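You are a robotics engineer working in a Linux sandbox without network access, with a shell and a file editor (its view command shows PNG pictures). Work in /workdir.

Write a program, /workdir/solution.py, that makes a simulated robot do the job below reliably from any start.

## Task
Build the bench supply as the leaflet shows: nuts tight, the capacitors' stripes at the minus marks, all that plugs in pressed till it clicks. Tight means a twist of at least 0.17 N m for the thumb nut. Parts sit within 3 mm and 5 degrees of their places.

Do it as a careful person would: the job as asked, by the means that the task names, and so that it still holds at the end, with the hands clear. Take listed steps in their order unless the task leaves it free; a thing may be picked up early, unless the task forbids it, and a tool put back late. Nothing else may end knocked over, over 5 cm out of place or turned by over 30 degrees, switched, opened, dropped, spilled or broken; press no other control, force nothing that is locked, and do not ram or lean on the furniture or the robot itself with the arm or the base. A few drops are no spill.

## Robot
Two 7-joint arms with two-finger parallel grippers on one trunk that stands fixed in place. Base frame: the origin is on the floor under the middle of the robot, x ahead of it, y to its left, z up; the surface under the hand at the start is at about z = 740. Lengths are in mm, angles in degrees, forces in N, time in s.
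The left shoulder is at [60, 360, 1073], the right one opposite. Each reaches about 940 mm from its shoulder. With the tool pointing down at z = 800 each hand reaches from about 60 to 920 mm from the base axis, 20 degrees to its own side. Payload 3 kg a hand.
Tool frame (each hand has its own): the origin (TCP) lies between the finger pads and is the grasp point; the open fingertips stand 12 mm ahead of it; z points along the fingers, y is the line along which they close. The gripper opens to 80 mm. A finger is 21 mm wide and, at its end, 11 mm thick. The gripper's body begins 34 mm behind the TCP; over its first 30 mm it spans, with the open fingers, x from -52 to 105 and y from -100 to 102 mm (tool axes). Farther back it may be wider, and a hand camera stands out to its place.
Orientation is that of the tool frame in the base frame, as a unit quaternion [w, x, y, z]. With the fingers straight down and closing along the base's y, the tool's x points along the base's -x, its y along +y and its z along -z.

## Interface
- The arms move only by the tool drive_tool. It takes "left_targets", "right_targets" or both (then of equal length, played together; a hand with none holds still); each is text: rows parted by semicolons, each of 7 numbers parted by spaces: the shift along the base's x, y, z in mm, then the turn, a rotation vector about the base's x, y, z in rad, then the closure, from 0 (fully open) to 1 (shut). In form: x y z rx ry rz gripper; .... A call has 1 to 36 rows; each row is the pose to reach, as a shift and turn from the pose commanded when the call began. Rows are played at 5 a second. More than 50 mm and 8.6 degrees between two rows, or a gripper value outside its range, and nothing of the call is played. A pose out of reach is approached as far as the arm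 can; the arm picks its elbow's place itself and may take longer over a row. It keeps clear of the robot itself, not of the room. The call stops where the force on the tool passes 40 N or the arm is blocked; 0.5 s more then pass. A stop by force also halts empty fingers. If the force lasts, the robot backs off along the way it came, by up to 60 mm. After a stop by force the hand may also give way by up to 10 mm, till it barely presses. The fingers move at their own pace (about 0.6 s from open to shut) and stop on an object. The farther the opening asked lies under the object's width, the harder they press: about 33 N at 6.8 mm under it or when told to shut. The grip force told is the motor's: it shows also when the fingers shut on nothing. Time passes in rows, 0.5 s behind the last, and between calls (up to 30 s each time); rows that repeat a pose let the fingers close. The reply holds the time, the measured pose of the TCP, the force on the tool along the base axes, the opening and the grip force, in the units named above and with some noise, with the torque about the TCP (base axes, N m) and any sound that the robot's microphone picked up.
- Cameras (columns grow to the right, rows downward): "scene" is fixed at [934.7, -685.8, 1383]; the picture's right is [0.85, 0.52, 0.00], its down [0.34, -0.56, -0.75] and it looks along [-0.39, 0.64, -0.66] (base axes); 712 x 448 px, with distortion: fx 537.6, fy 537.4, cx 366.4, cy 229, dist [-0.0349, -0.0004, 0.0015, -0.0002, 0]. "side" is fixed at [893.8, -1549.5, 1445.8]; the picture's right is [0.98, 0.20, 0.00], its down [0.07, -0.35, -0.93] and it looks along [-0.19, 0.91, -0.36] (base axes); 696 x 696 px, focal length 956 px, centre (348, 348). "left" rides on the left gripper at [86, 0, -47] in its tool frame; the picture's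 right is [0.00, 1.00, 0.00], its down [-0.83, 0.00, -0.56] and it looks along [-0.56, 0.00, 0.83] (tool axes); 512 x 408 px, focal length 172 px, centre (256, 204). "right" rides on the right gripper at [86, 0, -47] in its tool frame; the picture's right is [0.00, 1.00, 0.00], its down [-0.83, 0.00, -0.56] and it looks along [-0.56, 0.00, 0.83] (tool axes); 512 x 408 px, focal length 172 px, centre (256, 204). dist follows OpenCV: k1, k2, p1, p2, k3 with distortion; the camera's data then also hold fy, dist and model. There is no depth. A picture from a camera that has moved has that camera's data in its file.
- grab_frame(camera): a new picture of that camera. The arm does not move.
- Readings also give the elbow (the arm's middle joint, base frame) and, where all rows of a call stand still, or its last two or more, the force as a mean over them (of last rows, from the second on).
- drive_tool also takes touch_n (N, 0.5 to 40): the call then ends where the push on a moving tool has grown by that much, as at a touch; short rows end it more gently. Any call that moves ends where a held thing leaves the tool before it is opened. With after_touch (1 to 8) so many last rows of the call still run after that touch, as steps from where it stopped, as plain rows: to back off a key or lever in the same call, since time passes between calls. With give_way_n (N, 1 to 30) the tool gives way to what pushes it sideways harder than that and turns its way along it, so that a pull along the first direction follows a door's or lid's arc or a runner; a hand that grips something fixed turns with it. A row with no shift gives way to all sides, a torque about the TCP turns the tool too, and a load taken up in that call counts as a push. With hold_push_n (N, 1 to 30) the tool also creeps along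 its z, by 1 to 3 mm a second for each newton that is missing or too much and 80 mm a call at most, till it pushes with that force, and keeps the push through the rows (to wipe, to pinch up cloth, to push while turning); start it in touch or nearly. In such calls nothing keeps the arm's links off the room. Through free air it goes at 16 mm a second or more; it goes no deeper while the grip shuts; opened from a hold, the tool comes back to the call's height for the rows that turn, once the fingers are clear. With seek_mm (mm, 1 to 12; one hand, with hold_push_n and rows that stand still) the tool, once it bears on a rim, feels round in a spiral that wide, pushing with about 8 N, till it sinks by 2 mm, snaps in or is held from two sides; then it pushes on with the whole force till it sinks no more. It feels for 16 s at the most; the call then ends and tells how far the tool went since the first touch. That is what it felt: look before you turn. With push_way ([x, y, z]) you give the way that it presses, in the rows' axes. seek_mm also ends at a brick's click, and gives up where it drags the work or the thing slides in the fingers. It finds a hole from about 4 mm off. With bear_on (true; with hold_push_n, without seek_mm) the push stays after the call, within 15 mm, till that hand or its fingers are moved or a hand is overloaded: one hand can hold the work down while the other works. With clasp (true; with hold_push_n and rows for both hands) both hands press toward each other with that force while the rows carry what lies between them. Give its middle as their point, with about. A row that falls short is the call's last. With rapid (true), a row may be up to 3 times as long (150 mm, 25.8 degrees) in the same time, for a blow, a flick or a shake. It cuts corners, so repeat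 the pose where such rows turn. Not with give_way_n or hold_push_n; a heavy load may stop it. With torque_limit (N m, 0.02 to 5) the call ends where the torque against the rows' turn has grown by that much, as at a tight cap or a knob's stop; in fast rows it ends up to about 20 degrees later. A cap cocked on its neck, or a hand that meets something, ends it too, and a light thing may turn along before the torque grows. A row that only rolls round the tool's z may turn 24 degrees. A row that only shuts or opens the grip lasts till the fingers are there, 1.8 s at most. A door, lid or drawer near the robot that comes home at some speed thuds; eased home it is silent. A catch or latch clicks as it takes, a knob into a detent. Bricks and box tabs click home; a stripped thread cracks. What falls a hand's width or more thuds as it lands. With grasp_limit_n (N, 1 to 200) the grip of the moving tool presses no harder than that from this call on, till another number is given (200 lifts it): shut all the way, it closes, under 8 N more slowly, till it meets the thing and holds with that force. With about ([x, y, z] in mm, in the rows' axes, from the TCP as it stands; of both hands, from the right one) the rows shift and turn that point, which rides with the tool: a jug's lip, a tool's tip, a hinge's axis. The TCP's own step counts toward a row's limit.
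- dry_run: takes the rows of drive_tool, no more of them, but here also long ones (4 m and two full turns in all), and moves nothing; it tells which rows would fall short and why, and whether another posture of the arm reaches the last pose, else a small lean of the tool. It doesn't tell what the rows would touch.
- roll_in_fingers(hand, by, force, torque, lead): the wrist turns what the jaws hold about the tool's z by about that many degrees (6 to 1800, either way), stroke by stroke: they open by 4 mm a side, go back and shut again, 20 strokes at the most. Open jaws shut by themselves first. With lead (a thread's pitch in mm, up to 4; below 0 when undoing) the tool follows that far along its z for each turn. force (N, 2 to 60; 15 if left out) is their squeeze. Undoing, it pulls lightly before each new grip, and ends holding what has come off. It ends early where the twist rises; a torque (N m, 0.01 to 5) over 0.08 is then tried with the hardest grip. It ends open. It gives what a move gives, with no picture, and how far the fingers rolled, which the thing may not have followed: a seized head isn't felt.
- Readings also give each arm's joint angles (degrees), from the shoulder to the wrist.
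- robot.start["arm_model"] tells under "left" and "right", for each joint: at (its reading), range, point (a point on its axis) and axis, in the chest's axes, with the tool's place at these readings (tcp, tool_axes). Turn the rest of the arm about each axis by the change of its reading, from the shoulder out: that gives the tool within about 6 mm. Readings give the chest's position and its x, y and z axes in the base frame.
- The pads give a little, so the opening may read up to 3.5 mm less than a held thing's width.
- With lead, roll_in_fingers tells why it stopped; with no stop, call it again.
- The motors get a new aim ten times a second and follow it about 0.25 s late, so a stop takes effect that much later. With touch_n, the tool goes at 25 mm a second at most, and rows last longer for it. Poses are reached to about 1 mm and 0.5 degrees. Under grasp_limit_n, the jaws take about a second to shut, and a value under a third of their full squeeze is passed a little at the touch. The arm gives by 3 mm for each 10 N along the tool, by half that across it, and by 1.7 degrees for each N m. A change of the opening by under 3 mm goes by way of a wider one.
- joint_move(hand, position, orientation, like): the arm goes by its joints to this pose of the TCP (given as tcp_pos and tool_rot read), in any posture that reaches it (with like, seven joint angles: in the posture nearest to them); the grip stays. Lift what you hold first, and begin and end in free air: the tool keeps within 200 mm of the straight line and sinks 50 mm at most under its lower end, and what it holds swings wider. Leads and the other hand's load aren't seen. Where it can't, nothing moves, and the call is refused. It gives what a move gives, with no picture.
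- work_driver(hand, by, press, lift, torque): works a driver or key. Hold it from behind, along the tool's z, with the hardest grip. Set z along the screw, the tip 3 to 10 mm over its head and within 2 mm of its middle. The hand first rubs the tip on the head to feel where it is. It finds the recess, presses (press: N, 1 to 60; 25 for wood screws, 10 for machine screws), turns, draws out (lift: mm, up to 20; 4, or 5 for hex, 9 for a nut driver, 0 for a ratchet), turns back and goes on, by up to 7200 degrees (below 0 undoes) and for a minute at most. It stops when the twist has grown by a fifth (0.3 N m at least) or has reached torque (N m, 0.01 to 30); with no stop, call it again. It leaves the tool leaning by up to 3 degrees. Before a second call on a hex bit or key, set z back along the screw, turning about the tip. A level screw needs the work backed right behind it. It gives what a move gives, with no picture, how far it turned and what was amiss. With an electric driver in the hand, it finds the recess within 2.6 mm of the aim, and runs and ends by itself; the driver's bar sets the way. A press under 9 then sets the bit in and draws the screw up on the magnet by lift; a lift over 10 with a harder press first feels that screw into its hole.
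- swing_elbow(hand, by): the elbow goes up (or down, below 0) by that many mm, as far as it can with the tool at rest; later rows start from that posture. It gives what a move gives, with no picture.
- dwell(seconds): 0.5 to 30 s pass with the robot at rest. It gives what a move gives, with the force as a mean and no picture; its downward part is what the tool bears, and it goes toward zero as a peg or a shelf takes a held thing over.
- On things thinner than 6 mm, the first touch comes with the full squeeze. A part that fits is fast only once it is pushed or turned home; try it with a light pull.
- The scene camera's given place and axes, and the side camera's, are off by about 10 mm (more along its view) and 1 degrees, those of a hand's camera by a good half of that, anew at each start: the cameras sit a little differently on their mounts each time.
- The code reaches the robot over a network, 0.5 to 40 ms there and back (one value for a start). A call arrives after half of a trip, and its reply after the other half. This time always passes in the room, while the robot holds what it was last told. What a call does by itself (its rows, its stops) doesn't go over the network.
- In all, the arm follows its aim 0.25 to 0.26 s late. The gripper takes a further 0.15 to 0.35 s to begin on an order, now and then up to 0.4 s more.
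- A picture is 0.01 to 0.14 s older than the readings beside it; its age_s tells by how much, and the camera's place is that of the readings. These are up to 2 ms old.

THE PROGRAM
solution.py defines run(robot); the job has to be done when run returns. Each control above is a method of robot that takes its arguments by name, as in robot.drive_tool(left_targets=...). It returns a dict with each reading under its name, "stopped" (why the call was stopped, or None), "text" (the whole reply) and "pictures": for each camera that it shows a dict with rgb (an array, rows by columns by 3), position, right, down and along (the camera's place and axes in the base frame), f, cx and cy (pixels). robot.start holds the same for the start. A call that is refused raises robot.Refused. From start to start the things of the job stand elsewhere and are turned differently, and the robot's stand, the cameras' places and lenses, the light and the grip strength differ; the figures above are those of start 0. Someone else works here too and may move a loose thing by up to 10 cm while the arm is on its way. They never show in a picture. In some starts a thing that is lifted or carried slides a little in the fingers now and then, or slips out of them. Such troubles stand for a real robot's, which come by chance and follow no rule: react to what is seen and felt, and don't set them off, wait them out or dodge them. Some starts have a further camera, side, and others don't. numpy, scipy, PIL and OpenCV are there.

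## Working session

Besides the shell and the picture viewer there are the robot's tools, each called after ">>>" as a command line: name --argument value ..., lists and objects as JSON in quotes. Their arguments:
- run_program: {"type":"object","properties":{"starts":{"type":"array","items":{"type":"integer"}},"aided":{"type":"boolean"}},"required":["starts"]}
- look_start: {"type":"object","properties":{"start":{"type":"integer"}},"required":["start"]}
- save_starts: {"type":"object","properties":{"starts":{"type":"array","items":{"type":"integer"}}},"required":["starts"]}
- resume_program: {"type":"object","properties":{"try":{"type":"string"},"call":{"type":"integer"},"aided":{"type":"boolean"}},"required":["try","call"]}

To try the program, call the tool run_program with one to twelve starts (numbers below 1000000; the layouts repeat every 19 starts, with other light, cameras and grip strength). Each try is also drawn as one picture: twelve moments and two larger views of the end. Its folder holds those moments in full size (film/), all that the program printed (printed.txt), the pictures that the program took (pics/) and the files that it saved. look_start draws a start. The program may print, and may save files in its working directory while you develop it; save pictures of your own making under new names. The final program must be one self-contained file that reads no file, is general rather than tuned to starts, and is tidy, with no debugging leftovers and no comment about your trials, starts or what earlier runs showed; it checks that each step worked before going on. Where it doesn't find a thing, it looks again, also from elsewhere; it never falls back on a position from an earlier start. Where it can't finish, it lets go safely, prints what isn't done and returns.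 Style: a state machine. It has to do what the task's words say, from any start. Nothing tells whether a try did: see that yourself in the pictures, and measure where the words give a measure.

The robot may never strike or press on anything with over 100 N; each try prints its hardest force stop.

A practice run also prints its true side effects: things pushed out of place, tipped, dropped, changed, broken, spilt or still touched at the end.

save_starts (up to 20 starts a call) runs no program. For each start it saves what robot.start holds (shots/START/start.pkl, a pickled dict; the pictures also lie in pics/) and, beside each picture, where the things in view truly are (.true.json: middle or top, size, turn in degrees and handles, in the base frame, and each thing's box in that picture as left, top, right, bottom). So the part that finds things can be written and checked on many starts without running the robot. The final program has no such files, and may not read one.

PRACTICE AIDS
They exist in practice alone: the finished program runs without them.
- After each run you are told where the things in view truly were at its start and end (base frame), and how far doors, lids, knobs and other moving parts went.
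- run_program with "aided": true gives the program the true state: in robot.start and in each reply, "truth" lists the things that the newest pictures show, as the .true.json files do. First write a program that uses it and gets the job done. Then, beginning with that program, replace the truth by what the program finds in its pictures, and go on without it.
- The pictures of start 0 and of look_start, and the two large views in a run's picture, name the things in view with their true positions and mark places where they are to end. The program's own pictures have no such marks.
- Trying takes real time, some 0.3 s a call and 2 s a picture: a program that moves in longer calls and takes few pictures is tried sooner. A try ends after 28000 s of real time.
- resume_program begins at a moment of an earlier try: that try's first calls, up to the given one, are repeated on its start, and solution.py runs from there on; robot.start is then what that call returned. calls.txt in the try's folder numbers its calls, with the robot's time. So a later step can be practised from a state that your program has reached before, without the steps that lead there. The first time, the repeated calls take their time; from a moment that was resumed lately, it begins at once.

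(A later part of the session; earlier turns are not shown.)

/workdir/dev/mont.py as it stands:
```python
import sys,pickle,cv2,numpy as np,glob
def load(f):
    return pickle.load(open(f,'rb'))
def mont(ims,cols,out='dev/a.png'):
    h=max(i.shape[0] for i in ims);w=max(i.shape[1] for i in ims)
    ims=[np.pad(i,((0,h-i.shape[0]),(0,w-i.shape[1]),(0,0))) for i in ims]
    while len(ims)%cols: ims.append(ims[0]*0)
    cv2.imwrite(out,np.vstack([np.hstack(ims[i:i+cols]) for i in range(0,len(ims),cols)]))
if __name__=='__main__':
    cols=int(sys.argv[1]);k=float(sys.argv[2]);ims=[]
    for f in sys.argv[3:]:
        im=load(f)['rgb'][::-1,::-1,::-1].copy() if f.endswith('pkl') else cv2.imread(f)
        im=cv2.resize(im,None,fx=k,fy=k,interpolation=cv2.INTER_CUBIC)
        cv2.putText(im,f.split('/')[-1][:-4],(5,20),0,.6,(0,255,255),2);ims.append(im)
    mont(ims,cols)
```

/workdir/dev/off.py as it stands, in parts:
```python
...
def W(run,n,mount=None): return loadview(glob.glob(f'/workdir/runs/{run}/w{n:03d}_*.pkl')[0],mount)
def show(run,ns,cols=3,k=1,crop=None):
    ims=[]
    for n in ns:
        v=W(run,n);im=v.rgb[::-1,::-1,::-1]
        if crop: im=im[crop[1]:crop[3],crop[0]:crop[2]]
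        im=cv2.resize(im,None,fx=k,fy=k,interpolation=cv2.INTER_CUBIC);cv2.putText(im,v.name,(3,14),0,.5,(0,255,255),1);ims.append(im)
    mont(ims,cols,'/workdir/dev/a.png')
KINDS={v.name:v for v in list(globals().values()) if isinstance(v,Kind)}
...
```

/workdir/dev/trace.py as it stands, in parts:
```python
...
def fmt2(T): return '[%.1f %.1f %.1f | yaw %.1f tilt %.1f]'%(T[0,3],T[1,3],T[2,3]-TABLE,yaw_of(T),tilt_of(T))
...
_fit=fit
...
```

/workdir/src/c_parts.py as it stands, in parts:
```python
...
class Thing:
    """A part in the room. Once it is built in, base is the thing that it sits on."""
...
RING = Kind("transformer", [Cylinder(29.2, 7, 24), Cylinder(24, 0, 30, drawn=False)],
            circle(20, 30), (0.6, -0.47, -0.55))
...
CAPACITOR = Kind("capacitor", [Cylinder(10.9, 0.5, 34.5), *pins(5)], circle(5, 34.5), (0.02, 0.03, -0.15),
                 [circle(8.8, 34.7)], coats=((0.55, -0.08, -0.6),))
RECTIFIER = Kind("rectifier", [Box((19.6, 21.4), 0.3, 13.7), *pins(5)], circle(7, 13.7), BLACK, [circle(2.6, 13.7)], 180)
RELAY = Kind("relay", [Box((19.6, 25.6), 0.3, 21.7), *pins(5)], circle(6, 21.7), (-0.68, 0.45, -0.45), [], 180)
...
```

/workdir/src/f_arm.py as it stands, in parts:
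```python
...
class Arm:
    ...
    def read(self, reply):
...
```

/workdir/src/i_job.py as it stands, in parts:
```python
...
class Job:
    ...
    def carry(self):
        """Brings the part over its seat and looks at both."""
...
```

```bash
cd /workdir && cat dev/lg.sh dev/lg2.sh; cat dev/hook.py dev/trace.py; dev/lg.sh runs/031_start60/log.txt | grep -n -i "capacitor" | head -20; ls runs/031_start60 | head -30
```

```text
#!/bin/bash
# compact log view
sed -e 's/stopped in row \([0-9]*\) ([a-z]* hand): the force on the tool changed by as much as was asked; the commanded pose now lies on the row.s line, as far along as the tool got/TOUCH@\1/' -e 's/(the readings are from after the stop)//' -e 's/; the commanded pose is now the measured one//' -e "s/'//g" -e 's/stops so far[^/]*//' -e 's/, push_way: \[0, 0, -1\]//' -e 's/ M\[[^]]*\]//' -e 's/drive //' -e 's/last=//' -e 's/^ *//' "$@" | grep -v '^look' | awk '/^err/{printf " %s",$0;next}{printf "\n%s",$0}' | tr -s ' '
#!/bin/bash
# very compact log: plans, fits, insert moves, troubles
/workdir/dev/lg.sh "$1" | awk '/^>> /{st=$2} /^plan|^!!|^judge|^END|^stock/{print;next} /^fit/{print;next} st=="insert"&&/^#/{print;next} /stopped|left the tool|heard|out of reach/&&st!="fasten"{print}' | sed -e 's/^#\([0-9]*\) t=[0-9]* [lr] n=[0-9]* \[[^]]*\]/#\1/' -e 's/ -> [-0-9.]* [-0-9.]* [-0-9.]* F/ F/' -e 's/ g [0-9]* / /' -e 's/{touch_n: /{t/' -e 's/hold_push_n: /p/' -e 's/fit check_//' -e 's/the [a-z]* tool went since the first touch://' -e 's/stopped in row [0-9]* ([a-z]* hand)://' -e 's/\[ /[/g' | cut -c1-${2:-170}
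import pickle, time, os
def log(*a): print(*a,file=open('log.txt','a'))
def fmt(T): return '[%.1f %.1f %.1f | yaw %.1f tilt %.1f]'%(T[0,3],T[1,3],T[2,3]-TABLE,yaw_of(T if T[2,2]>0 else T@turn('y',180)),tilt_of(T if T[2,2]>0 else T@turn('y',180)))
import re
class Spy:
    def __init__(s,r): s.r=r;s.start=r.start;s.Refused=r.Refused;s.n=0;s.t=0;s.truth=r.start.get('truth')
    def __getattr__(s,k):
        f=getattr(s.r,k)
        def g(**kw):
            rep=f(**kw)
            if k!='dry_run': s.n+=1
            s.t=rep.get('time',s.t)
            if rep.get('truth'): s.truth=rep['truth']
            if k=='grab_frame': return rep
            h=kw.get('hand') or ('left' if 'left_targets' in kw else 'right' if 'right_targets' in kw else None)
            o={a:b for a,b in kw.items() if not a.endswith('targets') and a!='hand'}
            ex=[l for l in rep['text'].split('\n') if not re.match(r'(time|left|right|chest)[ _:]',l)]
            rows=kw.get(f'{h}_targets','').split(';')
            if h and 'time' in rep:
                print(h,rep[h+'_tcp_pos'],rep[h+'_tool_rot'],rep[h+'_joint angles'],rep[h+'_elbow'],file=open('joints.txt','a'))
                p=rep[h+'_tcp_pos'];log('   #%d t=%.0f %s %s n=%d last=%s %s -> %.1f %.1f %.1f F%s M%s op %.1f g %.0f %s'%(s.n,rep['time'],k[:5],h[0],len(rows),[round(float(v),1) for v in rows[-1].split()[:3]],o or '',p[0],p[1],p[2]-TABLE,rep[h+'_wrist_force'],rep[h+'_moment'],rep[h+'_opening'],rep[h+'_grasp_force'],' / '.join(ex)))
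            else: log('   #%d'%s.n,k,o,rep['text'].replace('\n',' / ')[:400])
            return rep
        return g
_look=Arm.look;_cnt=[0]
def _look2(self):
    v=_look(self);_cnt[0]+=1;v.name='w%03d_%s'%(_cnt[0],self.side)
    pickle.dump(dict(rgb=v.rgb,told=v.told,tool=v.tool,opening=v.opening,pose=v.pose,f=v.focal,bench=v.bench_colour,truth=self.robot.truth if hasattr(self.robot,'n') else None),open(v.name+'.pkl','wb'));log('   look',v.name);return v
Arm.look=_look2
def overlay(v,things,name=None,others=(),k=4):
    px=np.vstack([edge_pixels(v,t.kind,t.pose,[o for o in list(things)+list(others) if o is not t])[1] for t in things])
    if not len(px): return
    lo=np.maximum(px.min(0)-14,0).astype(int);hi=(px.max(0)+14).astype(int);k=min(500/(hi-lo)[0],400/(hi-lo)[1])
    im=cv2.resize(v.rgb[lo[1]:hi[1],lo[0]:hi[0],::-1],None,fx=k,fy=k,interpolation=cv2.INTER_CUBIC)
    for a in px: cv2.circle(im,tuple(((a-lo+.5)*k-.5).round().astype(int).tolist()),1,(255,0,255),-1)
    im=im[::-1,::-1].copy()
    if name: cv2.putText(im,name,(3,14),0,.5,(0,255,255),1);cv2.imwrite('o_%s.png'%name,im)
    return im
def B(u,w,z): return np.array([(u+w)*.70711,(w-u)*.70711,z])
TR={'supply chassis':('CHASSIS',0),'ring transformer':('RING',0),'clamp disc':('DISC',0),'board spacer':('SPACER',0),'regulator board':('BOARD',12),'cooling fan':('FAN',0),'thumb nut':('NUT',0),'smoothing capacitor':('CAPACITOR',11),'square rectifier':('RECTIFIER',11),'cube relay':('RELAY',32),'fuse carrier':('FUSE',32),'heat sink':('SINK',32)}
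def from_truth(tr): return [Thing(globals()[TR[t['name']][0]],placed(*t['centre'][:2],TABLE+TR[t['name']][1],t['yaw'])) for t in tr if t['name'] in TR]
def dump_state(j,f):
    b=j.bench;pickle.dump(dict(key=j.robot.start['left_tcp_pos'],things=[(t.kind.name,t.pose,b.things.index(t.base) if t.base else None) for t in b.things],leaflet=b.leaflet,outline=b.outline,holes=[(t.kind.name,t.pose) for t in b.holes],seen={k.name:p for k,p in b.last_seen.items()},mounts={a.side:a.mount for a in j.arms},colours={a.side:a.bench_colour for a in j.arms},todo=len(j.todo),arm=j.arm.side,plugged=[b.things.index(t) for t in j.plugged],sounds=list(j.sounds)),open(f,'wb'))
def load_state(j,S):
    K={v.name:v for v in globals().values() if isinstance(v,Kind)};T=[Thing(K[n],p) for n,p,_ in S['things']]
    for t,(_,_,i) in zip(T,S['things']): t.base=None if i is None else T[i]
    b=j.bench=Bench(T[0]);b.things=T;b.leaflet=S['leaflet'];b.outline=S['outline'];b.holes=[Thing(K[n],p) for n,p in S['holes']];b.last_seen={K[n]:p for n,p in S['seen'].items()};j.todo=j.todo[len(j.todo)-S['todo']:]
    j.plugged=[T[i] for i in S['plugged']];j.sounds+=S['sounds']
    for a in j.arms: a.mount=S['mounts'][a.side];a.bench_colour=S['colours'][a.side]
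    j.arms.sort(key=lambda a:a.side!=S['arm'])
def plan_text(j,p):
    g=p.grasp;return '%s %s %s score %.2f ease %.2f/%.2f w %.0f skew %d z %.0f lean %.0f->%.0f bank %.0f yaw %.0f->%.0f open %d/%d cost %.2f %s'%(p.thing.kind.name,p.step.fixing.name,p.arm.side,p.score,p.pick.ease,p.end.ease,g.width,g.skew,g.pose[2,3],p.pick.stance[4],p.end.stance[4],p.pick.stance[5],p.pick.stance[3],p.end.stance[3],round(p.pick.opening),round(p.end.opening),g.cost,fmt2(p.thing.pose))
def fmt2(T): return '[%.1f %.1f %.1f | yaw %.1f tilt %.1f]'%(T[0,3],T[1,3],T[2,3]-TABLE,yaw_of(T),tilt_of(T))
def _wrap_state(name):
    f=getattr(Job,name)
    def g(self,*a):
        t0=time.process_time()
        if self.robot.t>globals().get('CAP',1500) and name=='choose': log('!! CAP');return State.FINISH
        log('>>',name,self.todo[0].kind.name if self.todo else '')
        try: r=f(self,*a)
        except Exception as e: log('!! TROUBLE',name,repr(e));raise
        if name in('choose','recover') and self.plan and r in(State.PICK,State.CARRY): log('plan',plan_text(self,self.plan),'cpu %.0f'%(time.process_time()-t0))
        if name=='survey':
            log('stock',[(t.kind.name,fmt(t.pose)) for t in self.bench.things if t.base is None],'missing',[k.name for k in self.bench.missing()],'cpu %.0f'%(time.process_time()-t0),'call',self.robot.n)
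        if name=='locate' and self.located: log('judge located',self.located.kind.name,fmt2(self.located.pose))
        if name in('survey','check'): dump_state(self,'st_%03d.pkl'%self.robot.n)
        return r
    setattr(Job,name,g)
for _s in State:
    if _s is not State.DONE: _wrap_state(_s.value)
import sys
_fit=fit
def fit(kind,pose,views,others=(),freedom=None,axes=None,**k):
    p,q=_fit(kind,pose,views,others,freedom,axes,**k);who=sys._getframe(1).f_code.co_name
    if who.startswith(('check','follow')) or who=='<genexpr>' and sys._getframe(2).f_code.co_name=='check_hold':
        A=axes if axes is not None else pose;d=(carry(p,kind.middle)-carry(pose,kind.middle))@A[:3,:3];r=np.degrees(twist(pose,p))@A[:3,:3]
        log('fit',who.replace('<genexpr>','check_slid'),kind.name,d.round(1),r.round(1),'%.2f'%q)
    return p,q
_judge=judge
def judge(kind,pose,views,others):
    p,q=_judge(kind,pose,views,others);who=sys._getframe(1).f_code.co_name
    if who in('pick','check'): log('judge',who,kind.name,(inverse(pose)@p)[:3,3].round(1),'%.1f'%wrap(yaw_of(p)-yaw_of(pose)),'%.2f'%q)
    return p,q
_anyhow=find_anyhow
def find_anyhow(kind,views,target,reach,others,hint):
    t0=time.process_time();p,q=_anyhow(kind,views,target,reach,others,hint);log('judge anyhow',kind.name,[v.name[:4] for v in views],target.round(),reach,fmt2(p),carry(p,kind.middle).round(),'%.2f'%q,'cpu %.0f'%(time.process_time()-t0))
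    pickle.dump(dict(kind=kind.name,views=[v.name for v in views],target=target,reach=reach,hint=hint,things=[(t.kind.name,t.pose) for t in others],pose=p,q=q),open('any_%s.pkl'%views[0].name[:4],'wb'));return p,q
_drive=Arm.drive;_job=[None]
def _drive2(self,*a,**k):
    r=_drive(self,*a,**k);j=_job[0]
    if j and self.held is not None and j.plan and ('touch_n' in k or 'hold_push_n' in k):
        S=j.bench.seat(j.plan.step);e=self.pose@self.held;log('      err',((e-S)[:3,3]@turn('z',yaw_of(j.bench.chassis.pose))[:3,:3]).round(1),(np.degrees(twist(S,e))@S[:3,:3]).round(1))
    return r
Arm.drive=_drive2
def make_job(robot):
    j=_job[0]=Job(Spy(robot))
    near=[S for S in globals().get('STATES',[]) if np.linalg.norm(np.array(S['key'])-robot.start['left_tcp_pos'])<2 or robot.start['time']>1]
    if near:
        load_state(j,near[0]);j.survey=lambda:State.CHOOSE
        if robot.start['time']<1:
            j.arms[1].swing(j.arms[1].home,HOME_POSTURE);j.unwind()
    return j
_hp=Bench.hiding_places
Bench.hiding_places=lambda s,k:_hp(s,k)[:globals().get('PLACES',6)]
def run(robot):
    j=make_job(robot);j.run();log('END',len(j.todo),j.sounds)
27:stock [(chassis, [578.6 -75.4 0.0 | yaw -41.5 tilt 0.0]), (board, [575.6 188.1 12.0 | yaw -45.0 tilt 0.0]), (panel, [730.1 9.8 0.0 | yaw 52.9 tilt 0.0]), (transformer, [362.8 109.7 0.0 | yaw -41.5 tilt 0.0]), (clamp disc, [390.4 23.2 0.0 | yaw -41.5 tilt 0.0]), (heat sink, [823.4 -265.4 32.0 | yaw -45.1 tilt 0.0]), (relay, [750.0 -191.9 32.0 | yaw -45.1 tilt 0.0]), (fuse carrier, [786.0 -227.9 32.0 | yaw 134.9 tilt 0.0]), (capacitor, [769.6 -324.7 11.0 | yaw -43.8 tilt 0.0]), (capacitor, [731.5 -286.5 11.0 | yaw -43.8 tilt 0.0]), (rectifier, [693.5 -248.5 11.0 | yaw -43.8 tilt 0.0]), (meter, [846.8 -153.3 0.0 | yaw -31.1 tilt 0.0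]), (thumb nut, [456.5 122.7 0.0 | yaw -41.5 tilt 0.0]), (thumb nut, [407.3 184.7 0.0 | yaw -41.5 tilt 0.0]), (thumb nut, [449.8 67.0 0.0 | yaw -41.5 tilt 0.0]), (spacer, [523.5 148.5 0.0 | yaw -41.5 tilt 0.0]), (spacer, [461.7 215.8 0.0 | yaw -41.5 tilt 0.0]), (fan, [806.1 -99.7 0.0 | yaw -44.4 tilt 0.0]), (red knob, [838.6 -59.0 0.0 | yaw -41.5 tilt 0.0]), (blue knob, [896.6 -108.8 0.0 | yaw -41.5 tilt 0.0]), (high rack, [788.1 -230.0 0.0 | yaw -45.1 tilt 0.0]), (low rack, [730.9 -287.1 0.0 | yaw -43.8 tilt 0.0]), (test rig, [1014.9 -273.9 0.0 | yaw -44.9 tilt 0.0]), ("boards stand", [575.6 188.1 0.0 | yaw -45.0 tilt 0.0])] missing [] cpu 32 call 42
375:>> choose capacitor
380:plan capacitor PLUG right score 0.93 ease 1.00/1.00 w 22 skew 0 z 27 lean 0->0 bank 0 yaw -24->-22 open 34/34 cost 0.00 [731.5 -286.5 11.0 | yaw -43.8 tilt 0.0] cpu 0
381:>> pick capacitor
383:judge pick capacitor [ 0.3 -0.6 0. ] 0.0 0.92
388:>> carry capacitor
390:fit check_slid capacitor [ 0.1 -0.1 -0.2] [0. 0. 0.] 0.57
391:fit check_slid capacitor [ 0.1 -0. 2.1] [0. 0. 0.] 0.60
392:fit check_slid capacitor [-0. 0.1 -0.9] [0. 0. 0.] 0.24
393:fit check_hold capacitor [-2. -0.2 1. ] [-0. -0.2 -0. ] 0.73
396:>> insert capacitor
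409:>> release capacitor
413:>> check capacitor
414:>> choose capacitor
417:plan capacitor PLUG right score 0.64 ease 1.00/0.95 w 22 skew 0 z 39 lean -24->-24 bank 0 yaw 156->158 open 34/34 cost 0.24 [769.6 -324.7 11.0 | yaw -43.8 tilt 0.0] cpu 2
418:>> pick capacitor
420:judge pick capacitor [0.1 0.2 0. ] 0.0 0.85
425:>> carry capacitor
427:fit check_slid capacitor [-0. -0.2 -0.3] [0. 0. 0.] 0.68
428:fit check_slid capacitor [-0. -0.1 0.7] [0. 0. 0.] 0.44
calls.txt
film
film.png
joints.txt
log.txt
pics
printed.txt
solution.py
st_042.pkl
st_059.pkl
st_075.pkl
st_091.pkl
st_107.pkl
st_123.pkl
st_174.pkl
st_229.pkl
st_280.pkl
st_306.pkl
st_323.pkl
st_341.pkl
st_356.pkl
st_373.pkl
st_388.pkl
st_405.pkl
st_421.pkl
st_440.pkl
st_459.pkl
st_478.pkl
w001_right.pkl
w002_right.pkl
```

```bash
cd /workdir && sed -n 381,470p runs/031_start60/log.txt | dev/lg.sh | cut -c1-230
```

```text
>> check thumb nut
>> choose thumb nut
#229 dry_run {} every row is in reach
#229 dry_run {} every row is in reach
plan thumb nut SCREW left score 0.97 ease 1.00/1.00 w 24 skew 0 z 22 lean 0->0 bank 0 yaw -31->-32 open 36/36 cost 0.00 [407.3 184.7 0.0 | yaw -41.5 tilt 0.0] cpu 0
>> pick thumb nut
#230 t=454 l n=15 [-173.3, 320.5, -21.9] -> 407.5 183.9 65.7 F[-0.7, 0.3, -0.5] op 36.7 g 0 
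judge pick thumb nut [0.5 0.1 0. ] 0.0 0.83
#232 t=456 l n=8 [0.3, 0.5, -40.2] {touch_n: 5} -> 407.6 184.9 25.5 F[0.0, 0.8, 0.2] op 36.7 g 0 
#233 t=458 l n=3 [0.2, -0.5, -4.0] {touch_n: 5} -> 407.7 184.7 21.3 F[-0.6, -0.1, 0.5] op 36.7 g 0 
#234 t=459 l n=2 [0.0, 0.0, 0.0] {grasp_limit_n: 200} -> 407.7 184.7 21.1 F[0.0, 1.1, -0.3] op 22.4 g 36 
#235 t=460 l n=3 [0.0, 0.0, 8.0] {touch_n: 15} -> 409.1 184.6 28.5 F[0.4, -0.1, -1.0] op 22.4 g 36 err [-203.4 38.6 -44.6] [0.3 0.3 0.3]
>> carry thumb nut
#236 t=464 l n=16 [126.6, -163.7, 81.6] -> 534.2 20.7 110.5 F[-0.4, 0.6, -1.1] op 22.4 g 37 
fit check_slid thumb nut [-0. 0.2 -0.4] [0. 0. 0.] 0.57
fit check_slid thumb nut [ 0. -0. 0.2] [0. 0. 0.] 0.18
fit check_slid thumb nut [0. 0.1 1.3] [0. 0. 0.] 0.35
fit check_hold thumb nut [-0.1 0.2 0.3] [-0. 1.5 -0. ] 0.62
fit follow_chassis chassis [-0.6 -0.3 0. ] [ 0. 0. -0.3] 0.80
>> insert thumb nut
#238 t=465 l n=5 [1.4, 0.6, -12.4] {touch_n: 4} -> 535.6 21.4 98.7 F[-0.6, 0.5, -0.7] op 22.4 g 36 err [-0.1 0. 25.6] [-0.1 0.2 0.3]
#239 t=467 l n=5 [-0.0, -0.1, -4.6] {touch_n: 4} -> 536.4 21.4 93.7 F[0.1, -0.7, -1.1] op 22.4 g 36 err [ 0.4 0.5 20.6] [-0.2 0.3 -0.2]
#240 t=468 l n=2 [-0.8, -0.1, -2.1] {touch_n: 4} -> 535.0 21.9 91.8 F[1.0, -0.2, 0.2] op 22.4 g 36 err [-0.7 0.1 18.7] [ 0.1 -0.2 -0.3]
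#241 t=470 l n=14 [0.6, -0.6, -22.7] {touch_n: 4} -> 535.6 21.0 79.1 F[-0.2, -1.1, -0.1] op 22.3 g 36 TOUCH@9 err [ 0.3 -0.2 6. ] [ 0.1 -0.2 -0.3]
>> fasten thumb nut
#242 t=471 l n=2 [0.0, 0.0, 0.0] -> 536.5 20.7 79.2 F[0.5, -0.2, 0.2] op 33.1 g 0 
#243 t=473 l n=7 [-0.6, 0.2, 1.8] {rapid: True} -> 535.1 20.9 81.3 F[-0.1, -0.5, 0.4] op 33.1 g 0 
#244 t=475 l n=2 [0.0, 0.0, 0.0] {grasp_limit_n: 12} -> 535.9 20.3 81.6 F[2.3, -2.0, -0.7] op 22.4 g 10 
#245 t=478 l n=13 [0.0, -0.0, -0.8] {torque_limit: 0.1} -> 535.6 21.4 81.1 F[0.3, 0.6, 0.9] op 21.8 g 10 
#246 t=480 l n=2 [0.0, 0.0, 0.0] -> 535.6 21.3 81.1 F[0.8, -0.6, 0.6] op 32.9 g 0 
#247 t=483 l n=16 [0.3, -0.4, -0.9] {rapid: True} -> 535.2 20.6 80.5 F[-0.8, 0.1, -0.2] op 32.9 g 0 
#248 t=485 l n=2 [0.0, 0.0, 0.0] {grasp_limit_n: 12} -> 535.5 20.3 80.7 F[0.0, 0.4, 0.5] op 23.0 g 9 
#249 t=488 l n=13 [-0.0, -0.0, -0.8] {torque_limit: 0.1} -> 536.1 20.0 79.5 F[3.2, -3.1, -0.4] op 21.9 g 10 
#250 t=490 l n=2 [0.0, 0.0, 0.0] -> 536.1 19.9 79.5 F[-0.2, 0.0, 0.0] op 32.8 g 0 
#251 t=494 l n=16 [-0.2, 1.0, -0.1] {rapid: True} -> 534.9 21.5 79.5 F[0.2, 1.1, -0.1] op 32.8 g 0 
#252 t=495 l n=2 [0.0, 0.0, 0.0] {grasp_limit_n: 12} -> 535.2 20.8 79.6 F[2.3, -3.3, 0.4] op 23.3 g 10 
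#253 t=498 l n=13 [0.0, -0.0, -0.8] {torque_limit: 0.1} -> 535.7 20.4 78.6 F[-0.3, -2.8, 2.9] op 21.8 g 10 
#254 t=500 l n=2 [0.0, 0.0, 0.0] -> 536.1 21.6 77.6 F[-0.4, -0.3, 0.1] op 33.0 g 0 
#255 t=503 l n=15 [-0.2, -0.7, 1.0] {rapid: True} -> 535.2 21.5 80.0 F[0.2, 0.0, 0.0] op 33.0 g 0 
#256 t=505 l n=2 [0.0, 0.0, 0.0] {grasp_limit_n: 12} -> 535.5 21.3 80.1 F[0.1, -0.8, -0.1] op 23.2 g 10 
#257 t=508 l n=13 [-0.0, 0.0, -0.8] {torque_limit: 0.1} -> 535.7 20.3 78.7 F[2.9, -0.5, 0.8] op 21.9 g 10 
#258 t=509 l n=2 [0.0, 0.0, 0.0] -> 534.6 20.2 77.9 F[-0.4, -0.5, -0.3] op 32.7 g 0 
#259 t=513 l n=15 [1.3, 0.7, -0.1] {rapid: True} -> 536.8 21.9 78.7 F[-0.5, 0.2, 0.0] op 32.7 g 0 
#260 t=515 l n=2 [0.0, 0.0, 0.0] {grasp_limit_n: 12} -> 535.9 21.8 78.2 F[-0.7, 0.0, 0.6] op 23.3 g 10 
#261 t=518 l n=13 [-0.0, -0.0, -0.8] {torque_limit: 0.1} -> 534.7 21.4 77.7 F[-2.5, -2.7, -0.2] op 21.8 g 10 
#262 t=519 l n=2 [0.0, 0.0, 0.0] -> 536.4 21.9 77.1 F[0.8, 0.3, -0.6] op 32.8 g 0 
#263 t=523 l n=16 [-0.5, -1.0, -0.1] {rapid: True} -> 535.6 21.1 77.6 F[0.7, -0.5, -0.4] op 32.8 g 0 
#264 t=524 l n=2 [0.0, 0.0, 0.0] {grasp_limit_n: 12} -> 535.6 21.3 77.6 F[0.2, 0.4, -0.9] op 23.1 g 10 
#265 t=528 l n=13 [-0.0, -0.0, -0.8] {torque_limit: 0.1} -> 535.2 20.7 76.8 F[-0.4, 0.5, -0.2] op 21.6 g 10 
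#266 t=529 l n=2 [0.0, 0.0, 0.0] -> 535.2 20.7 76.8 F[0.8, 1.1, 0.2] op 33.0 g 0 
#267 t=532 l n=15 [0.7, 0.2, -0.6] {rapid: True} -> 536.0 20.8 76.0 F[0.4, 0.0, 0.1] op 33.0 g 0 
#268 t=534 l n=2 [0.0, 0.0, 0.0] {grasp_limit_n: 12} -> 535.6 21.1 76.0 F[-2.4, 1.5, 1.1] op 23.0 g 10 
#269 t=537 l n=13 [-0.0, -0.0, -0.8] {torque_limit: 0.1} -> 534.5 21.5 75.3 F[-4.5, 1.3, -0.1] op 21.8 g 10 
#270 t=539 l n=2 [0.0, 0.0, 0.0] -> 534.5 21.5 75.3 F[-0.9, 0.0, -0.1] op 32.6 g 0 
#271 t=543 l n=16 [1.4, -0.6, 0.1] {rapid: True} -> 537.7 20.4 75.0 F[0.0, -0.4, 0.0] op 32.6 g 0 
#272 t=545 l n=2 [0.0, 0.0, 0.0] {grasp_limit_n: 12} -> 536.0 21.4 74.6 F[-7.9, 5.2, 0.1] op 23.4 g 10 
#273 t=548 l n=13 [-0.0, -0.0, -0.8] {torque_limit: 0.1} -> 535.7 20.8 73.9 F[2.9, 0.2, 0.5] op 21.5 g 9 stopped in row 13 (left hand): the torque grew by the amount asked
#274 t=550 l n=2 [0.0, 0.0, 0.0] -> 534.9 21.1 73.9 F[0.2, 0.5, 0.6] op 32.8 g 0 
#275 t=553 l n=15 [1.0, -0.2, 1.1] {rapid: True} -> 535.9 21.0 75.0 F[0.8, -0.2, -0.1] op 32.8 g 0 
#276 t=554 l n=2 [0.0, 0.0, 0.0] {grasp_limit_n: 200} -> 535.4 21.1 75.0 F[-1.2, 1.1, -0.5] op 21.5 g 36 
#277 t=558 l n=30 [-0.0, -0.0, -0.2] {torque_limit: 0.25} -> 535.5 21.2 75.0 F[-0.1, -0.1, 0.2] op 21.8 g 36 stopped in row 9 (left hand): the torque grew by the amount asked
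>> release thumb nut
#278 t=560 l n=2 [0.0, 0.0, 0.0] -> 535.4 21.2 75.0 F[-0.2, -0.5, 0.3] op 36.5 g 0 
#279 t=561 l n=5 [0.0, -0.0, 10.0] -> 535.6 21.1 85.1 F[-0.2, 0.2, -0.4] op 36.5 g 0 
#280 t=562 l n=3 [0.0, -0.0, 30.0] -> 535.1 20.5 114.0 F[-0.6, 0.1, 0.4] op 36.5 g 0 
>> check thumb nut
>> choose capacitor
#281 t=566 l n=15 [64.9, -0.5, 141.0] -> 600.2 21.6 256.2 F[-0.1, 0.3, -0.4] op 36.5 g 0 
#282 t=569 joint l n=1 [] {position: [350.0, 400.0, 1050.0], orientation: [6.123233995736766e-17, 0.0, 1.0, 0.0], like: [0, -48, 0, 163, 0, 65, 0]} -> 349.7 400.5 310.2 F[-0.2, 0.4, 0.6] op 36.5 g 0 
#283 t=572 joint r n=1 [] {position: [600.0, -20.0, 995.0], orientation: [5.886030295369092e-17, -0.27563735581699916, 0.9612616959383189, 1.6877920276336408e-17], like: [32, 20, 0, 103, 0, 57, 0]} -> 599.9 -19.9 254.5 F[-0.2, 0.4
#283 dry_run {} every row is in reach
plan capacitor PLUG right score 0.93 ease 1.00/1.00 w 22 skew 0 z 27 lean 0->0 bank 0 yaw -24->-22 open 34/34 cost 0.00 [731.5 -286.5 11.0 | yaw -43.8 tilt 0.0] cpu 0
>> pick capacitor
#284 t=576 r n=14 [131.6, -266.6, -171.5] -> 732.0 -287.8 82.9 F[0.0, -0.1, -0.3] op 33.5 g 0 
judge pick capacitor [ 0.3 -0.6 0. ] 0.0 0.92
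#286 t=578 r n=8 [-0.7, 0.6, -40.9] {touch_n: 5} -> 730.7 -285.9 43.1 F[0.3, 0.3, 0.0] op 33.5 g 0 
#287 t=579 r n=3 [0.6, -1.3, -5.1] {touch_n: 5} -> 731.0 -288.2 37.5 F[-0.4, 0.7, 0.3] op 33.5 g 0 
#288 t=581 r n=2 [0.0, 0.0, 0.0] {grasp_limit_n: 200} -> 731.1 -287.8 37.3 F[0.8, 0.4, -0.1] op 20.9 g 36 
#289 t=582 r n=5 [0.0, 0.0, 15.0] {touch_n: 15} -> 731.3 -286.9 52.4 F[-0.5, -0.2, -1.0] op 20.9 g 36 err [308. -12. -6.9] [-0.2 0.4 -1.8]
>> carry capacitor
#290 t=586 r n=18 [-221.5, 214.6, 33.9] -> 510.0 -73.0 87.4 F[0.2, 0.1, -0.3] op 20.9 g 36 
```

```bash
cd /workdir && for r in runs/031_start*; do echo == $r; dev/lg.sh $r/log.txt | awk '/^>> /{st=$2" "$3" "$4} /heard/{match($0,/-> [-0-9. ]*/); p=substr($0,RSTART,RLENGTH); match($0,/{[^}]*}/); o=substr($0,RSTART,RLENGTH); match($0,/heard[^\/]*/); h=substr($0,RSTART,RLENGTH); match($0,/err.*/); e=RSTART?substr($0,RSTART,RLENGTH):""; print st, o, p, h}' | cut -c1-170; done
```

```text
== runs/031_start39
insert capacitor  {touch_n: 13} -> 529.3 -58.6 59.7  heard: snap 
insert capacitor  {touch_n: 13} -> 551.8 -78.1 71.7  heard: snap 
insert relay  {touch_n: 13} -> 585.1 -107.6 50.4  heard: snap 
insert rectifier  {touch_n: 4} -> 507.6 -39.5 47.8  heard: snap 
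insert fuse carrier {touch_n: 13} -> 595.0 -0.0 59.0  heard: snap 
insert heat sink {touch_n: 8} -> 624.5 -26.3 53.4  heard: snap 
insert panel  {touch_n: 4} -> 652.8 -150.1 69.6  heard: snap 
press meter  {touch_n: 4} -> 695.6 -101.7 76.6  heard: snap 
press red knob {touch_n: 4} -> 665.9 -137.3 83.4  heard: snap 
press blue knob {touch_n: 4} -> 640.9 -164.3 83.6  heard: snap 
== runs/031_start45
insert capacitor  {touch_n: 19} -> 514.5 -66.1 59.8  heard: snap 
insert capacitor  {touch_n: 13} -> 531.4 -86.8 72.4  heard: snap 
insert relay  {touch_n: 13} -> 552.9 -110.2 48.4  heard: snap 
insert rectifier  {touch_n: 8} -> 491.8 -43.4 48.8  heard: snap 
insert fuse carrier {touch_n: 13} -> 584.3 -13.5 58.3  heard: snap 
insert heat sink {touch_n: 8} -> 609.8 -41.7 52.4  heard: snap 
insert panel  {touch_n: 4} -> 626.6 -169.5 69.9  heard: snap 
press meter  {touch_n: 4} -> 673.9 -126.8 76.4  heard: snap 
press red knob {touch_n: 4} -> 638.5 -156.6 83.4  heard: snap 
press blue knob {touch_n: 4} -> 611.8 -180.7 83.7  heard: snap 
== runs/031_start46
insert capacitor  {touch_n: 19} -> 523.0 -46.5 54.9  heard: snap 
insert capacitor  {touch_n: 13} -> 540.4 -69.3 70.7  heard: snap 
insert relay  {touch_n: 19} -> 561.0 -93.0 51.2  heard: snap 
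insert rectifier  {touch_n: 13} -> 504.7 -25.0 47.2  heard: snap 
insert fuse carrier {touch_n: 13} -> 597.7 1.4 57.4  heard: snap 
insert heat sink {touch_n: 4} -> 621.5 -28.8 53.5  heard: snap 
release heat sink  -> 622.7 -28.3 54.7  heard: pop
press heat sink {touch_n: 4} -> 622.1 -29.2 74.3  heard: snap 
insert panel  {touch_n: 8} -> 645.2 -144.9 57.5  heard: snap 
insert meter  {touch_n: 4} -> 680.7 -117.5 78.0  heard: pop 
press meter  {touch_n: 4} -> 681.5 -115.8 77.4  heard: snap 
press meter  {touch_n: 4} -> 646.2 -145.5 77.1  heard: snap 
press red knob {touch_n: 4} -> 645.0 -144.5 83.6  heard: snap 
press blue knob {touch_n: 4} -> 617.3 -168.1 83.5  heard: snap 
== runs/031_start50
insert capacitor  {touch_n: 13} -> 533.0 -41.0 59.1  heard: snap 
insert capacitor  {touch_n: 19} -> 552.9 -62.8 71.0  heard: snap 
insert relay  {touch_n: 13} -> 573.0 -86.2 50.6  heard: snap 
insert rectifier  {touch_n: 4} -> 512.3 -18.7 48.5  heard: snap 
insert fuse carrier {touch_n: 13} -> 605.7 8.9 60.2  heard: snap 
insert heat sink {touch_n: 4} -> 631.3 -18.6 54.3  heard: snap 
insert panel  {touch_n: 8} -> 646.3 -145.3 67.1  heard: snap 
press meter  {touch_n: 4} -> 693.7 -103.2 76.4  heard: snap 
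press red knob {touch_n: 4} -> 660.5 -132.9 83.4  heard: snap 
insert blue knob {touch_n: 4} -> 631.8 -154.2 80.7  heard: pop err [-1.4 -0.2 3.1] [-0.4 0.1 0.1]
press blue knob {touch_n: 4} -> 631.9 -158.8 83.7  heard: snap 
press blue knob {touch_n: 4} -> 663.4 -166.5 64.1  heard: snap 
== runs/031_start53
insert capacitor  {touch_n: 13} -> 542.5 -54.9 60.3  heard: snap 
insert capacitor  {touch_n: 13} -> 559.6 -77.2 71.3  heard: snap 
insert relay  {touch_n: 13} -> 578.7 -100.9 51.6  heard: snap 
insert rectifier  {touch_n: 4} -> 523.8 -32.8 48.0  heard: snap 
insert fuse carrier {touch_n: 13} -> 616.1 -9.3 59.4  heard: snap 
insert heat sink {touch_n: 4} -> 640.4 -38.9 52.7  heard: snap 
insert panel  {touch_n: 4} -> 648.0 -166.2 68.4  heard: snap 
release panel   -> 647.3 -164.9 69.4  heard: pop
press panel  {touch_n: 4} -> 661.9 -155.6 77.4  heard: snap 
press meter  {touch_n: 4} -> 699.5 -124.7 76.3  heard: snap, pop 
press meter  {touch_n: 4} -> 663.3 -153.4 77.3  heard: snap 
press red knob {touch_n: 4} -> 662.2 -154.1 83.5  heard: snap 
press blue knob {touch_n: 4} -> 634.2 -177.4 83.5  heard: snap 
== runs/031_start55
insert capacitor  {touch_n: 13} -> 515.4 -68.1 59.3  heard: snap 
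insert capacitor  {touch_n: 13} -> 535.2 -89.5 72.7  heard: snap 
insert relay  {touch_n: 13} -> 557.5 -111.5 49.5  heard: snap 
insert rectifier  {touch_n: 4} -> 496.7 -47.7 48.2  heard: snap 
insert fuse carrier {touch_n: 13} -> 588.0 -17.2 57.8  heard: snap 
insert heat sink {touch_n: 4} -> 614.5 -44.2 54.2  heard: snap 
insert panel  {touch_n: 8} -> 644.9 -157.6 57.0  heard: snap 
press meter  {touch_n: 4} -> 678.8 -127.0 76.6  heard: snap 
press red knob {touch_n: 4} -> 646.7 -157.4 83.5  heard: snap 
press blue knob {touch_n: 4} -> 618.0 -183.1 83.3  heard: snap 
== runs/031_start56
insert capacitor  {touch_n: 19} -> 533.7 -39.8 60.2  heard: snap 
insert capacitor  {touch_n: 13} -> 553.6 -61.1 72.2  heard: snap 
insert relay  {touch_n: 13} -> 574.2 -83.7 49.7  heard: snap 
insert rectifier  {touch_n: 4} -> 513.2 -18.9 47.8  heard: snap 
insert fuse carrier {touch_n: 13} -> 603.9 12.2 58.4  heard: snap 
insert heat sink {touch_n: 4} -> 630.8 -15.5 52.8  heard: snap 
insert panel  {touch_n: 4} -> 648.7 -141.0 68.0  heard: snap 
press meter  {touch_n: 4} -> 696.9 -96.9 76.6  heard: snap 
press red knob {touch_n: 4} -> 663.0 -128.8 83.5  heard: snap 
press blue knob {touch_n: 4} -> 635.9 -153.7 83.4  heard: snap 
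== runs/031_start60
insert capacitor  {hold_push_n: 10, seek_mm: 4} -> 508.7 -70.6 60.0  heard: snap 
insert capacitor  {touch_n: 13} -> 530.7 -90.9 71.8  heard: snap 
insert relay  {touch_n: 19} -> 552.7 -110.7 50.1  heard: snap 
insert rectifier  {touch_n: 4} -> 487.8 -52.9 48.4  heard: snap 
insert fuse carrier {touch_n: 13} -> 575.7 -14.2 58.8  heard: snap 
insert heat sink {touch_n: 4} -> 605.3 -40.4 53.9  heard: snap 
insert panel  {touch_n: 8} -> 645.5 -150.1 56.6  heard: snap 
press meter  {touch_n: 4} -> 675.9 -116.4 76.5  heard: snap 
press red knob {touch_n: 4} -> 645.4 -150.2 83.5  heard: snap 
press blue knob {touch_n: 4} -> 620.9 -177.0 83.8  heard: snap 
```

```bash
cd /workdir && dev/lg.sh runs/031_start60/log.txt | awk '/^>> carry capacitor/{p=1} /^>> choose relay/{p=0} p' | cut -c1-260; cat runs/031_start60/printed.txt | tail -30 | cut -c1-400
```

```text
>> carry capacitor
#290 t=586 r n=18 [-221.5, 214.6, 33.9] -> 510.0 -73.0 87.4 F[0.2, 0.1, -0.3] op 20.9 g 36 
fit check_slid capacitor [ 0.1 -0.1 -0.2] [0. 0. 0.] 0.57
fit check_slid capacitor [ 0.1 -0. 2.1] [0. 0. 0.] 0.60
fit check_slid capacitor [-0. 0.1 -0.9] [0. 0. 0.] 0.24
fit check_hold capacitor [-2. -0.2 1. ] [-0. -0.2 -0. ] 0.73
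fit follow_chassis chassis [ 0.2 -1. 0. ] [0. 0. 0.1] 0.89
fit check_base board [-0.7 0.4 0. ] [ 0. 0. -0.3] 0.85
>> insert capacitor
#292 t=588 r n=5 [-1.0, 0.6, -13.1] {touch_n: 4} -> 508.9 -71.7 73.5 F[0.8, 0.7, 0.4] op 20.9 g 36 err [-0.5 0.6 14.2] [ 0.2 -0.1 0. ]
#293 t=589 r n=3 [0.1, -0.7, -3.2] {touch_n: 4} -> 508.5 -73.1 69.8 F[0.0, -0.1, -0.5] op 20.9 g 36 err [-0.1 -0.8 10.5] [ 0.1 0.3 -0.1]
#294 t=590 r n=2 [0.5, 0.7, -2.0] {touch_n: 4} -> 510.0 -72.2 68.4 F[0.0, -0.3, 0.7] op 20.9 g 36 err [0.8 0.8 9.1] [-0.2 -0.4 0. ]
#295 t=591 r n=9 [-1.0, -0.2, -13.1] {touch_n: 4} -> 509.8 -71.5 66.0 F[-0.8, 0.0, -0.6] op 20.9 g 36 TOUCH@4 err [0.1 1.2 6.7] [-0.1 -0.2 0.2]
#296 t=593 r n=12 [0.0, 0.0, -14.7] {touch_n: 8} -> 509.9 -71.3 64.6 F[1.1, 0.8, -0.1] op 20.9 g 36 TOUCH@6 err [0.1 1.4 5.3] [-0.1 -0.3 0.3]
#297 t=595 r n=13 [0.0, 0.0, -15.8] {touch_n: 13} -> 510.1 -71.4 64.5 F[0.5, 0.6, 1.6] op 20.9 g 36 TOUCH@7 err [0. 1.5 5.2] [-0.1 0.2 -0.1]
#298 t=597 r n=15 [0.0, 0.0, -18.7] {touch_n: 19} -> 510.2 -71.3 64.4 F[1.2, 2.6, 0.5] op 20.9 g 36 TOUCH@9 err [0.1 1.6 5.1] [-0.1 0.2 -0.1]
#299 t=599 r n=6 [-1.2, -1.1, 5.9] {touch_n: 15} -> 508.7 -74.3 70.1 F[0.5, -0.3, -0.9] op 20.9 g 36 err [ 1. -1.6 10.8] [ 0. 0.2 -0.1]
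#300 t=600 r n=3 [0.3, 1.9, -2.3] {touch_n: 15} -> 508.3 -71.4 67.7 F[0.8, -0.3, -0.2] op 20.9 g 36 err [-1. 0.4 8.4] [ 0.2 -0.4 -0.1]
#301 t=601 r n=9 [0.7, -1.0, -12.4] {touch_n: 4} -> 508.5 -71.3 65.9 F[0.2, 0.2, -0.5] op 20.9 g 36 TOUCH@4 err [-0.9 0.6 6.6] [ 0.2 -0.4 0. ]
#302 t=603 r n=12 [0.0, 0.0, -14.6] {touch_n: 8} -> 508.7 -71.3 64.7 F[0.2, 0.3, 0.4] op 20.9 g 36 TOUCH@6 err [-0.8 0.8 5.4] [ 0.2 -0.4 0.2]
#303 t=616 r n=2 [0.0, 0.0, 0.0] {hold_push_n: 10, seek_mm: 4} -> 508.7 -70.6 60.0 F[0.2, 0.5, -0.5] op 20.9 g 36 the right tool went since the first touch: [-0.2, 0.6, -4.4] / heard: snap / stopped in row 2 (right hand): it sank and bears again, or is held fr
>> release capacitor
#304 t=617 r n=2 [0.0, 0.0, 0.0] -> 508.7 -70.6 60.0 F[0.9, -0.4, 0.3] op 34.0 g 0 
#305 t=619 r n=6 [0.0, 0.1, 10.0] -> 508.5 -71.0 70.6 F[-0.7, 0.3, -0.8] op 34.0 g 0 
#306 t=620 r n=3 [0.1, 0.4, 30.0] -> 508.2 -70.8 99.5 F[0.3, -0.1, -0.7] op 34.0 g 0 
>> check capacitor
>> choose capacitor
#306 dry_run {} every row is in reach
#306 dry_run {} every row is in reach
plan capacitor PLUG right score 0.64 ease 1.00/0.95 w 22 skew 0 z 39 lean -24->-24 bank 0 yaw 156->158 open 34/34 cost 0.24 [769.6 -324.7 11.0 | yaw -43.8 tilt 0.0] cpu 2
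>> pick capacitor
#307 t=628 r n=28 [261.4, -253.9, -4.3] -> 769.5 -323.3 95.0 F[0.3, -0.6, -0.7] op 34.0 g 0 
judge pick capacitor [0.1 0.2 0. ] 0.0 0.85
#309 t=631 r n=8 [0.3, -1.3, -40.8] {touch_n: 5} -> 770.5 -325.8 55.1 F[0.2, -0.3, 0.0] op 34.0 g 0 
#310 t=632 r n=3 [-0.7, 1.2, -4.9] {touch_n: 5} -> 770.1 -324.7 49.9 F[0.7, 0.4, 0.7] op 34.0 g 0 
#311 t=633 r n=2 [0.0, 0.0, 0.0] {grasp_limit_n: 200} -> 770.1 -324.2 50.2 F[0.5, -0.5, 0.4] op 20.4 g 36 
#312 t=635 r n=5 [0.0, 0.0, 15.0] {touch_n: 15} -> 769.0 -324.9 65.6 F[-0.6, 0.6, 0.1] op 20.4 g 36 err [333. -14.6 -6.6] [ 0.2 0.1 -1.4]
>> carry capacitor
#313 t=639 r n=19 [-238.4, 233.0, 33.6] -> 531.2 -92.0 98.8 F[-1.2, -0.5, 0.0] op 20.4 g 36 
fit check_slid capacitor [-0. -0.2 -0.3] [0. 0. 0.] 0.68
fit check_slid capacitor [-0. -0.1 0.7] [0. 0. 0.] 0.44
fit check_slid capacitor [-0.1 0.2 -0.1] [0. 0. 0.] 0.47
fit check_hold capacitor [-1.1 0.4 0.6] [-0. -0.8 -1.5] 0.71
fit follow_chassis chassis [-0.5 0.3 0. ] [ 0. 0. -0.1] 0.86
fit check_base board [ 0.1 -0.4 0. ] [0. 0. 0.1] 0.83
>> insert capacitor
#315 t=640 r n=3 [-1.0, 0.5, -11.6] {touch_n: 4} -> 530.2 -91.4 87.2 F[0.4, -0.1, -0.6] op 20.4 g 36 err [-0.1 0.2 15. ] [ 0.1 -0. 0.1]
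#316 t=642 r n=5 [0.0, -0.1, -4.0] {touch_n: 4} -> 530.0 -90.9 83.4 F[-0.8, -0.4, 0.1] op 20.4 g 36 err [-0.6 0.1 11.2] [-0.3 0.1 -0.2]
#317 t=643 r n=3 [0.2, -0.6, -2.7] {touch_n: 4} -> 530.0 -91.1 80.6 F[-1.1, 1.2, -0.3] op 20.4 g 36 err [-0.5 -0. 8.4] [-0.3 0.1 -0.2]
#318 t=644 r n=9 [0.2, -0.4, -12.4] {touch_n: 4} -> 530.4 -90.7 77.3 F[0.5, -1.4, 0.1] op 20.4 g 36 TOUCH@5 err [-0.4 0.8 5.1] [ 0.1 -0.1 0.2]
#319 t=646 r n=11 [0.0, 0.0, -13.1] {touch_n: 8} -> 531.0 -90.9 76.1 F[-0.1, -0.4, -0.5] op 20.4 g 36 TOUCH@5 err [0.2 1.1 3.9] [ 0.2 -0. 0.2]
#320 t=648 r n=12 [0.0, 0.0, -14.4] {touch_n: 13} -> 530.7 -90.9 71.8 F[-1.4, 0.8, 0.2] op 20.4 g 36 heard: snap / TOUCH@10 err [-0. 0.9 -0.4] [ 0.2 -0. 0.2]
>> release capacitor
#321 t=650 r n=2 [0.0, 0.0, 0.0] -> 530.7 -90.8 71.8 F[-0.2, -0.2, 0.1] op 33.5 g 0 
#322 t=651 r n=5 [-0.0, -0.0, 10.0] -> 530.6 -91.3 81.7 F[0.0, -0.2, -0.2] op 33.5 g 0 
#323 t=652 r n=3 [-0.0, -0.1, 30.0] -> 531.6 -91.9 111.1 F[0.5, -0.7, 0.6] op 33.5 g 0 
>> check capacitor
```

```bash
cd /workdir && cat dev/off.py; grep -n "look\|^>> carry\|^>> check" runs/031_start60/log.txt | sed -n 50,100p
```

```text
import glob,sys,os,json
sys.path.insert(0,'/workdir/dev')
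for _f in sorted(glob.glob('/workdir/src/*.py')): exec(compile(open(_f).read(),_f,'exec'))
exec(open('/workdir/dev/hook.py').read())
from mont import mont
def loadview(f,mount=None):
    d=pickle.load(open(f,'rb'))
    if 'told' in d:
        T=d['told'];v=View(dict(rgb=d['rgb'],f=d['f'],cx=256,cy=204,position=T[:3,3],right=T[:3,0],down=T[:3,1],along=T[:3,2]),d['tool'],d['opening'],inverse(T)@d['pose'] if mount is None else mount,d.get('bench',np.zeros(3)))
    else:
        w,x,y,z=d['rot'];T=shift(*d['tcp']);T[:3,:3]=Rotation.from_quat([x,y,z,w]).as_matrix();v=View(d,T,d.get('opening') or 80,mount,np.zeros(3))
    v.name=os.path.basename(f)[:-4];return v
def oldviews(d):
    V={}
    for h in('left','right'):
        x=np.load(f'{d}/cal_{h}.npy');V[h]=[loadview(f,shift(*x[:3])@spin(x[3:])) for f in sorted(glob.glob(f'{d}/v*_{h}.pkl'))]
    return V
def W(run,n,mount=None): return loadview(glob.glob(f'/workdir/runs/{run}/w{n:03d}_*.pkl')[0],mount)
def show(run,ns,cols=3,k=1,crop=None):
    ims=[]
    for n in ns:
        v=W(run,n);im=v.rgb[::-1,::-1,::-1]
        if crop: im=im[crop[1]:crop[3],crop[0]:crop[2]]
        im=cv2.resize(im,None,fx=k,fy=k,interpolation=cv2.INTER_CUBIC);cv2.putText(im,v.name,(3,14),0,.5,(0,255,255),1);ims.append(im)
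    mont(ims,cols,'/workdir/dev/a.png')
KINDS={v.name:v for v in list(globals().values()) if isinstance(v,Kind)}
def ortho(V,F,half,z,step=1.0,things=()):
    A=Area(V,F,half,step);P=A.points(z).astype(np.float32);tot=0;ws=1e-9
    for v in V:
        px=v.project(P);w=(v.worth(P)*v.shows(px))**2;tot=tot+v.sample(px)*w[...,None]*np.exp(5-v.bench_colour[2])**(1 if v.bench_colour[2] else 0);ws=ws+w
    im=(tot/ws[...,None]).clip(0,255).astype(np.uint8)[...,::-1].copy()
    for t in things:
        for p in carry(inverse(F)@t.pose,t.kind.outline[:,:3]): cv2.circle(im,(int(round((p[0]+half[0])/step)),int(round((p[1]+half[1])/step))),0,(255,0,255),-1)
    return im[::-1].copy()
321:   look w037_left
381:>> check thumb nut
388:   look w038_left
395:>> carry thumb nut
397:   look w039_left
453:>> check thumb nut
462:   look w040_right
469:>> carry capacitor
471:   look w041_right
507:>> check capacitor
514:   look w042_right
521:>> carry capacitor
523:   look w043_right
547:>> check capacitor
554:   look w044_right
561:>> carry relay
563:   look w045_right
589:>> check relay
596:   look w046_right
603:>> carry rectifier
605:   look w047_right
625:>> check rectifier
632:   look w048_right
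639:>> carry fuse carrier
641:   look w049_right
664:>> check fuse carrier
671:   look w050_right
678:>> carry heat sink
680:   look w051_right
699:>> check heat sink
706:   look w052_right
713:>> carry fan
715:   look w053_right
736:>> check fan
737:   look w054_right
745:   look w055_right
752:>> carry panel
754:   look w056_right
775:>> check panel
782:   look w057_right
789:>> carry meter
791:   look w058_right
816:>> check meter
823:   look w059_right
830:>> carry red knob
832:   look w060_right
857:>> check red knob
866:   look w061_right
873:>> carry blue knob
875:   look w062_right
900:>> check blue knob
```

```bash
cd /workdir && cat > dev/e20.py <<'E'
exec(open('/workdir/dev/off.py').read())
run='031_start60'
S=pickle.load(open(f'runs/{run}/st_478.pkl','rb'))
T=[Thing(KINDS[n],p) for n,p,_ in S['things']]
caps=[t for t in T if t.kind is CAPACITOR]
V=[W(run,n) for n in (45,47,49,51,53,54)]
for c in caps:
    o=[t for t in T if t is not c and t.kind in (CAPACITOR,RELAY,RECTIFIER,RING)]
    p,q=_fit(CAPACITOR,c.pose,V,o,(5,5,5,5,5,0))
    print(fmt2(c.pose),fmt2(p),q,carry(p,CAPACITOR.middle))
show(run,(45,47,49,51,53,54),3,1)
E
python3 dev/e20.py
```

```text
Traceback (most recent call last):
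  File "/workdir/dev/e20.py", line 9, in <module>
    p,q=_fit(CAPACITOR,c.pose,V,o,(5,5,5,5,5,0))
        ^^^^
NameError: name '_fit' is not defined. Did you mean: 'fit'?
```

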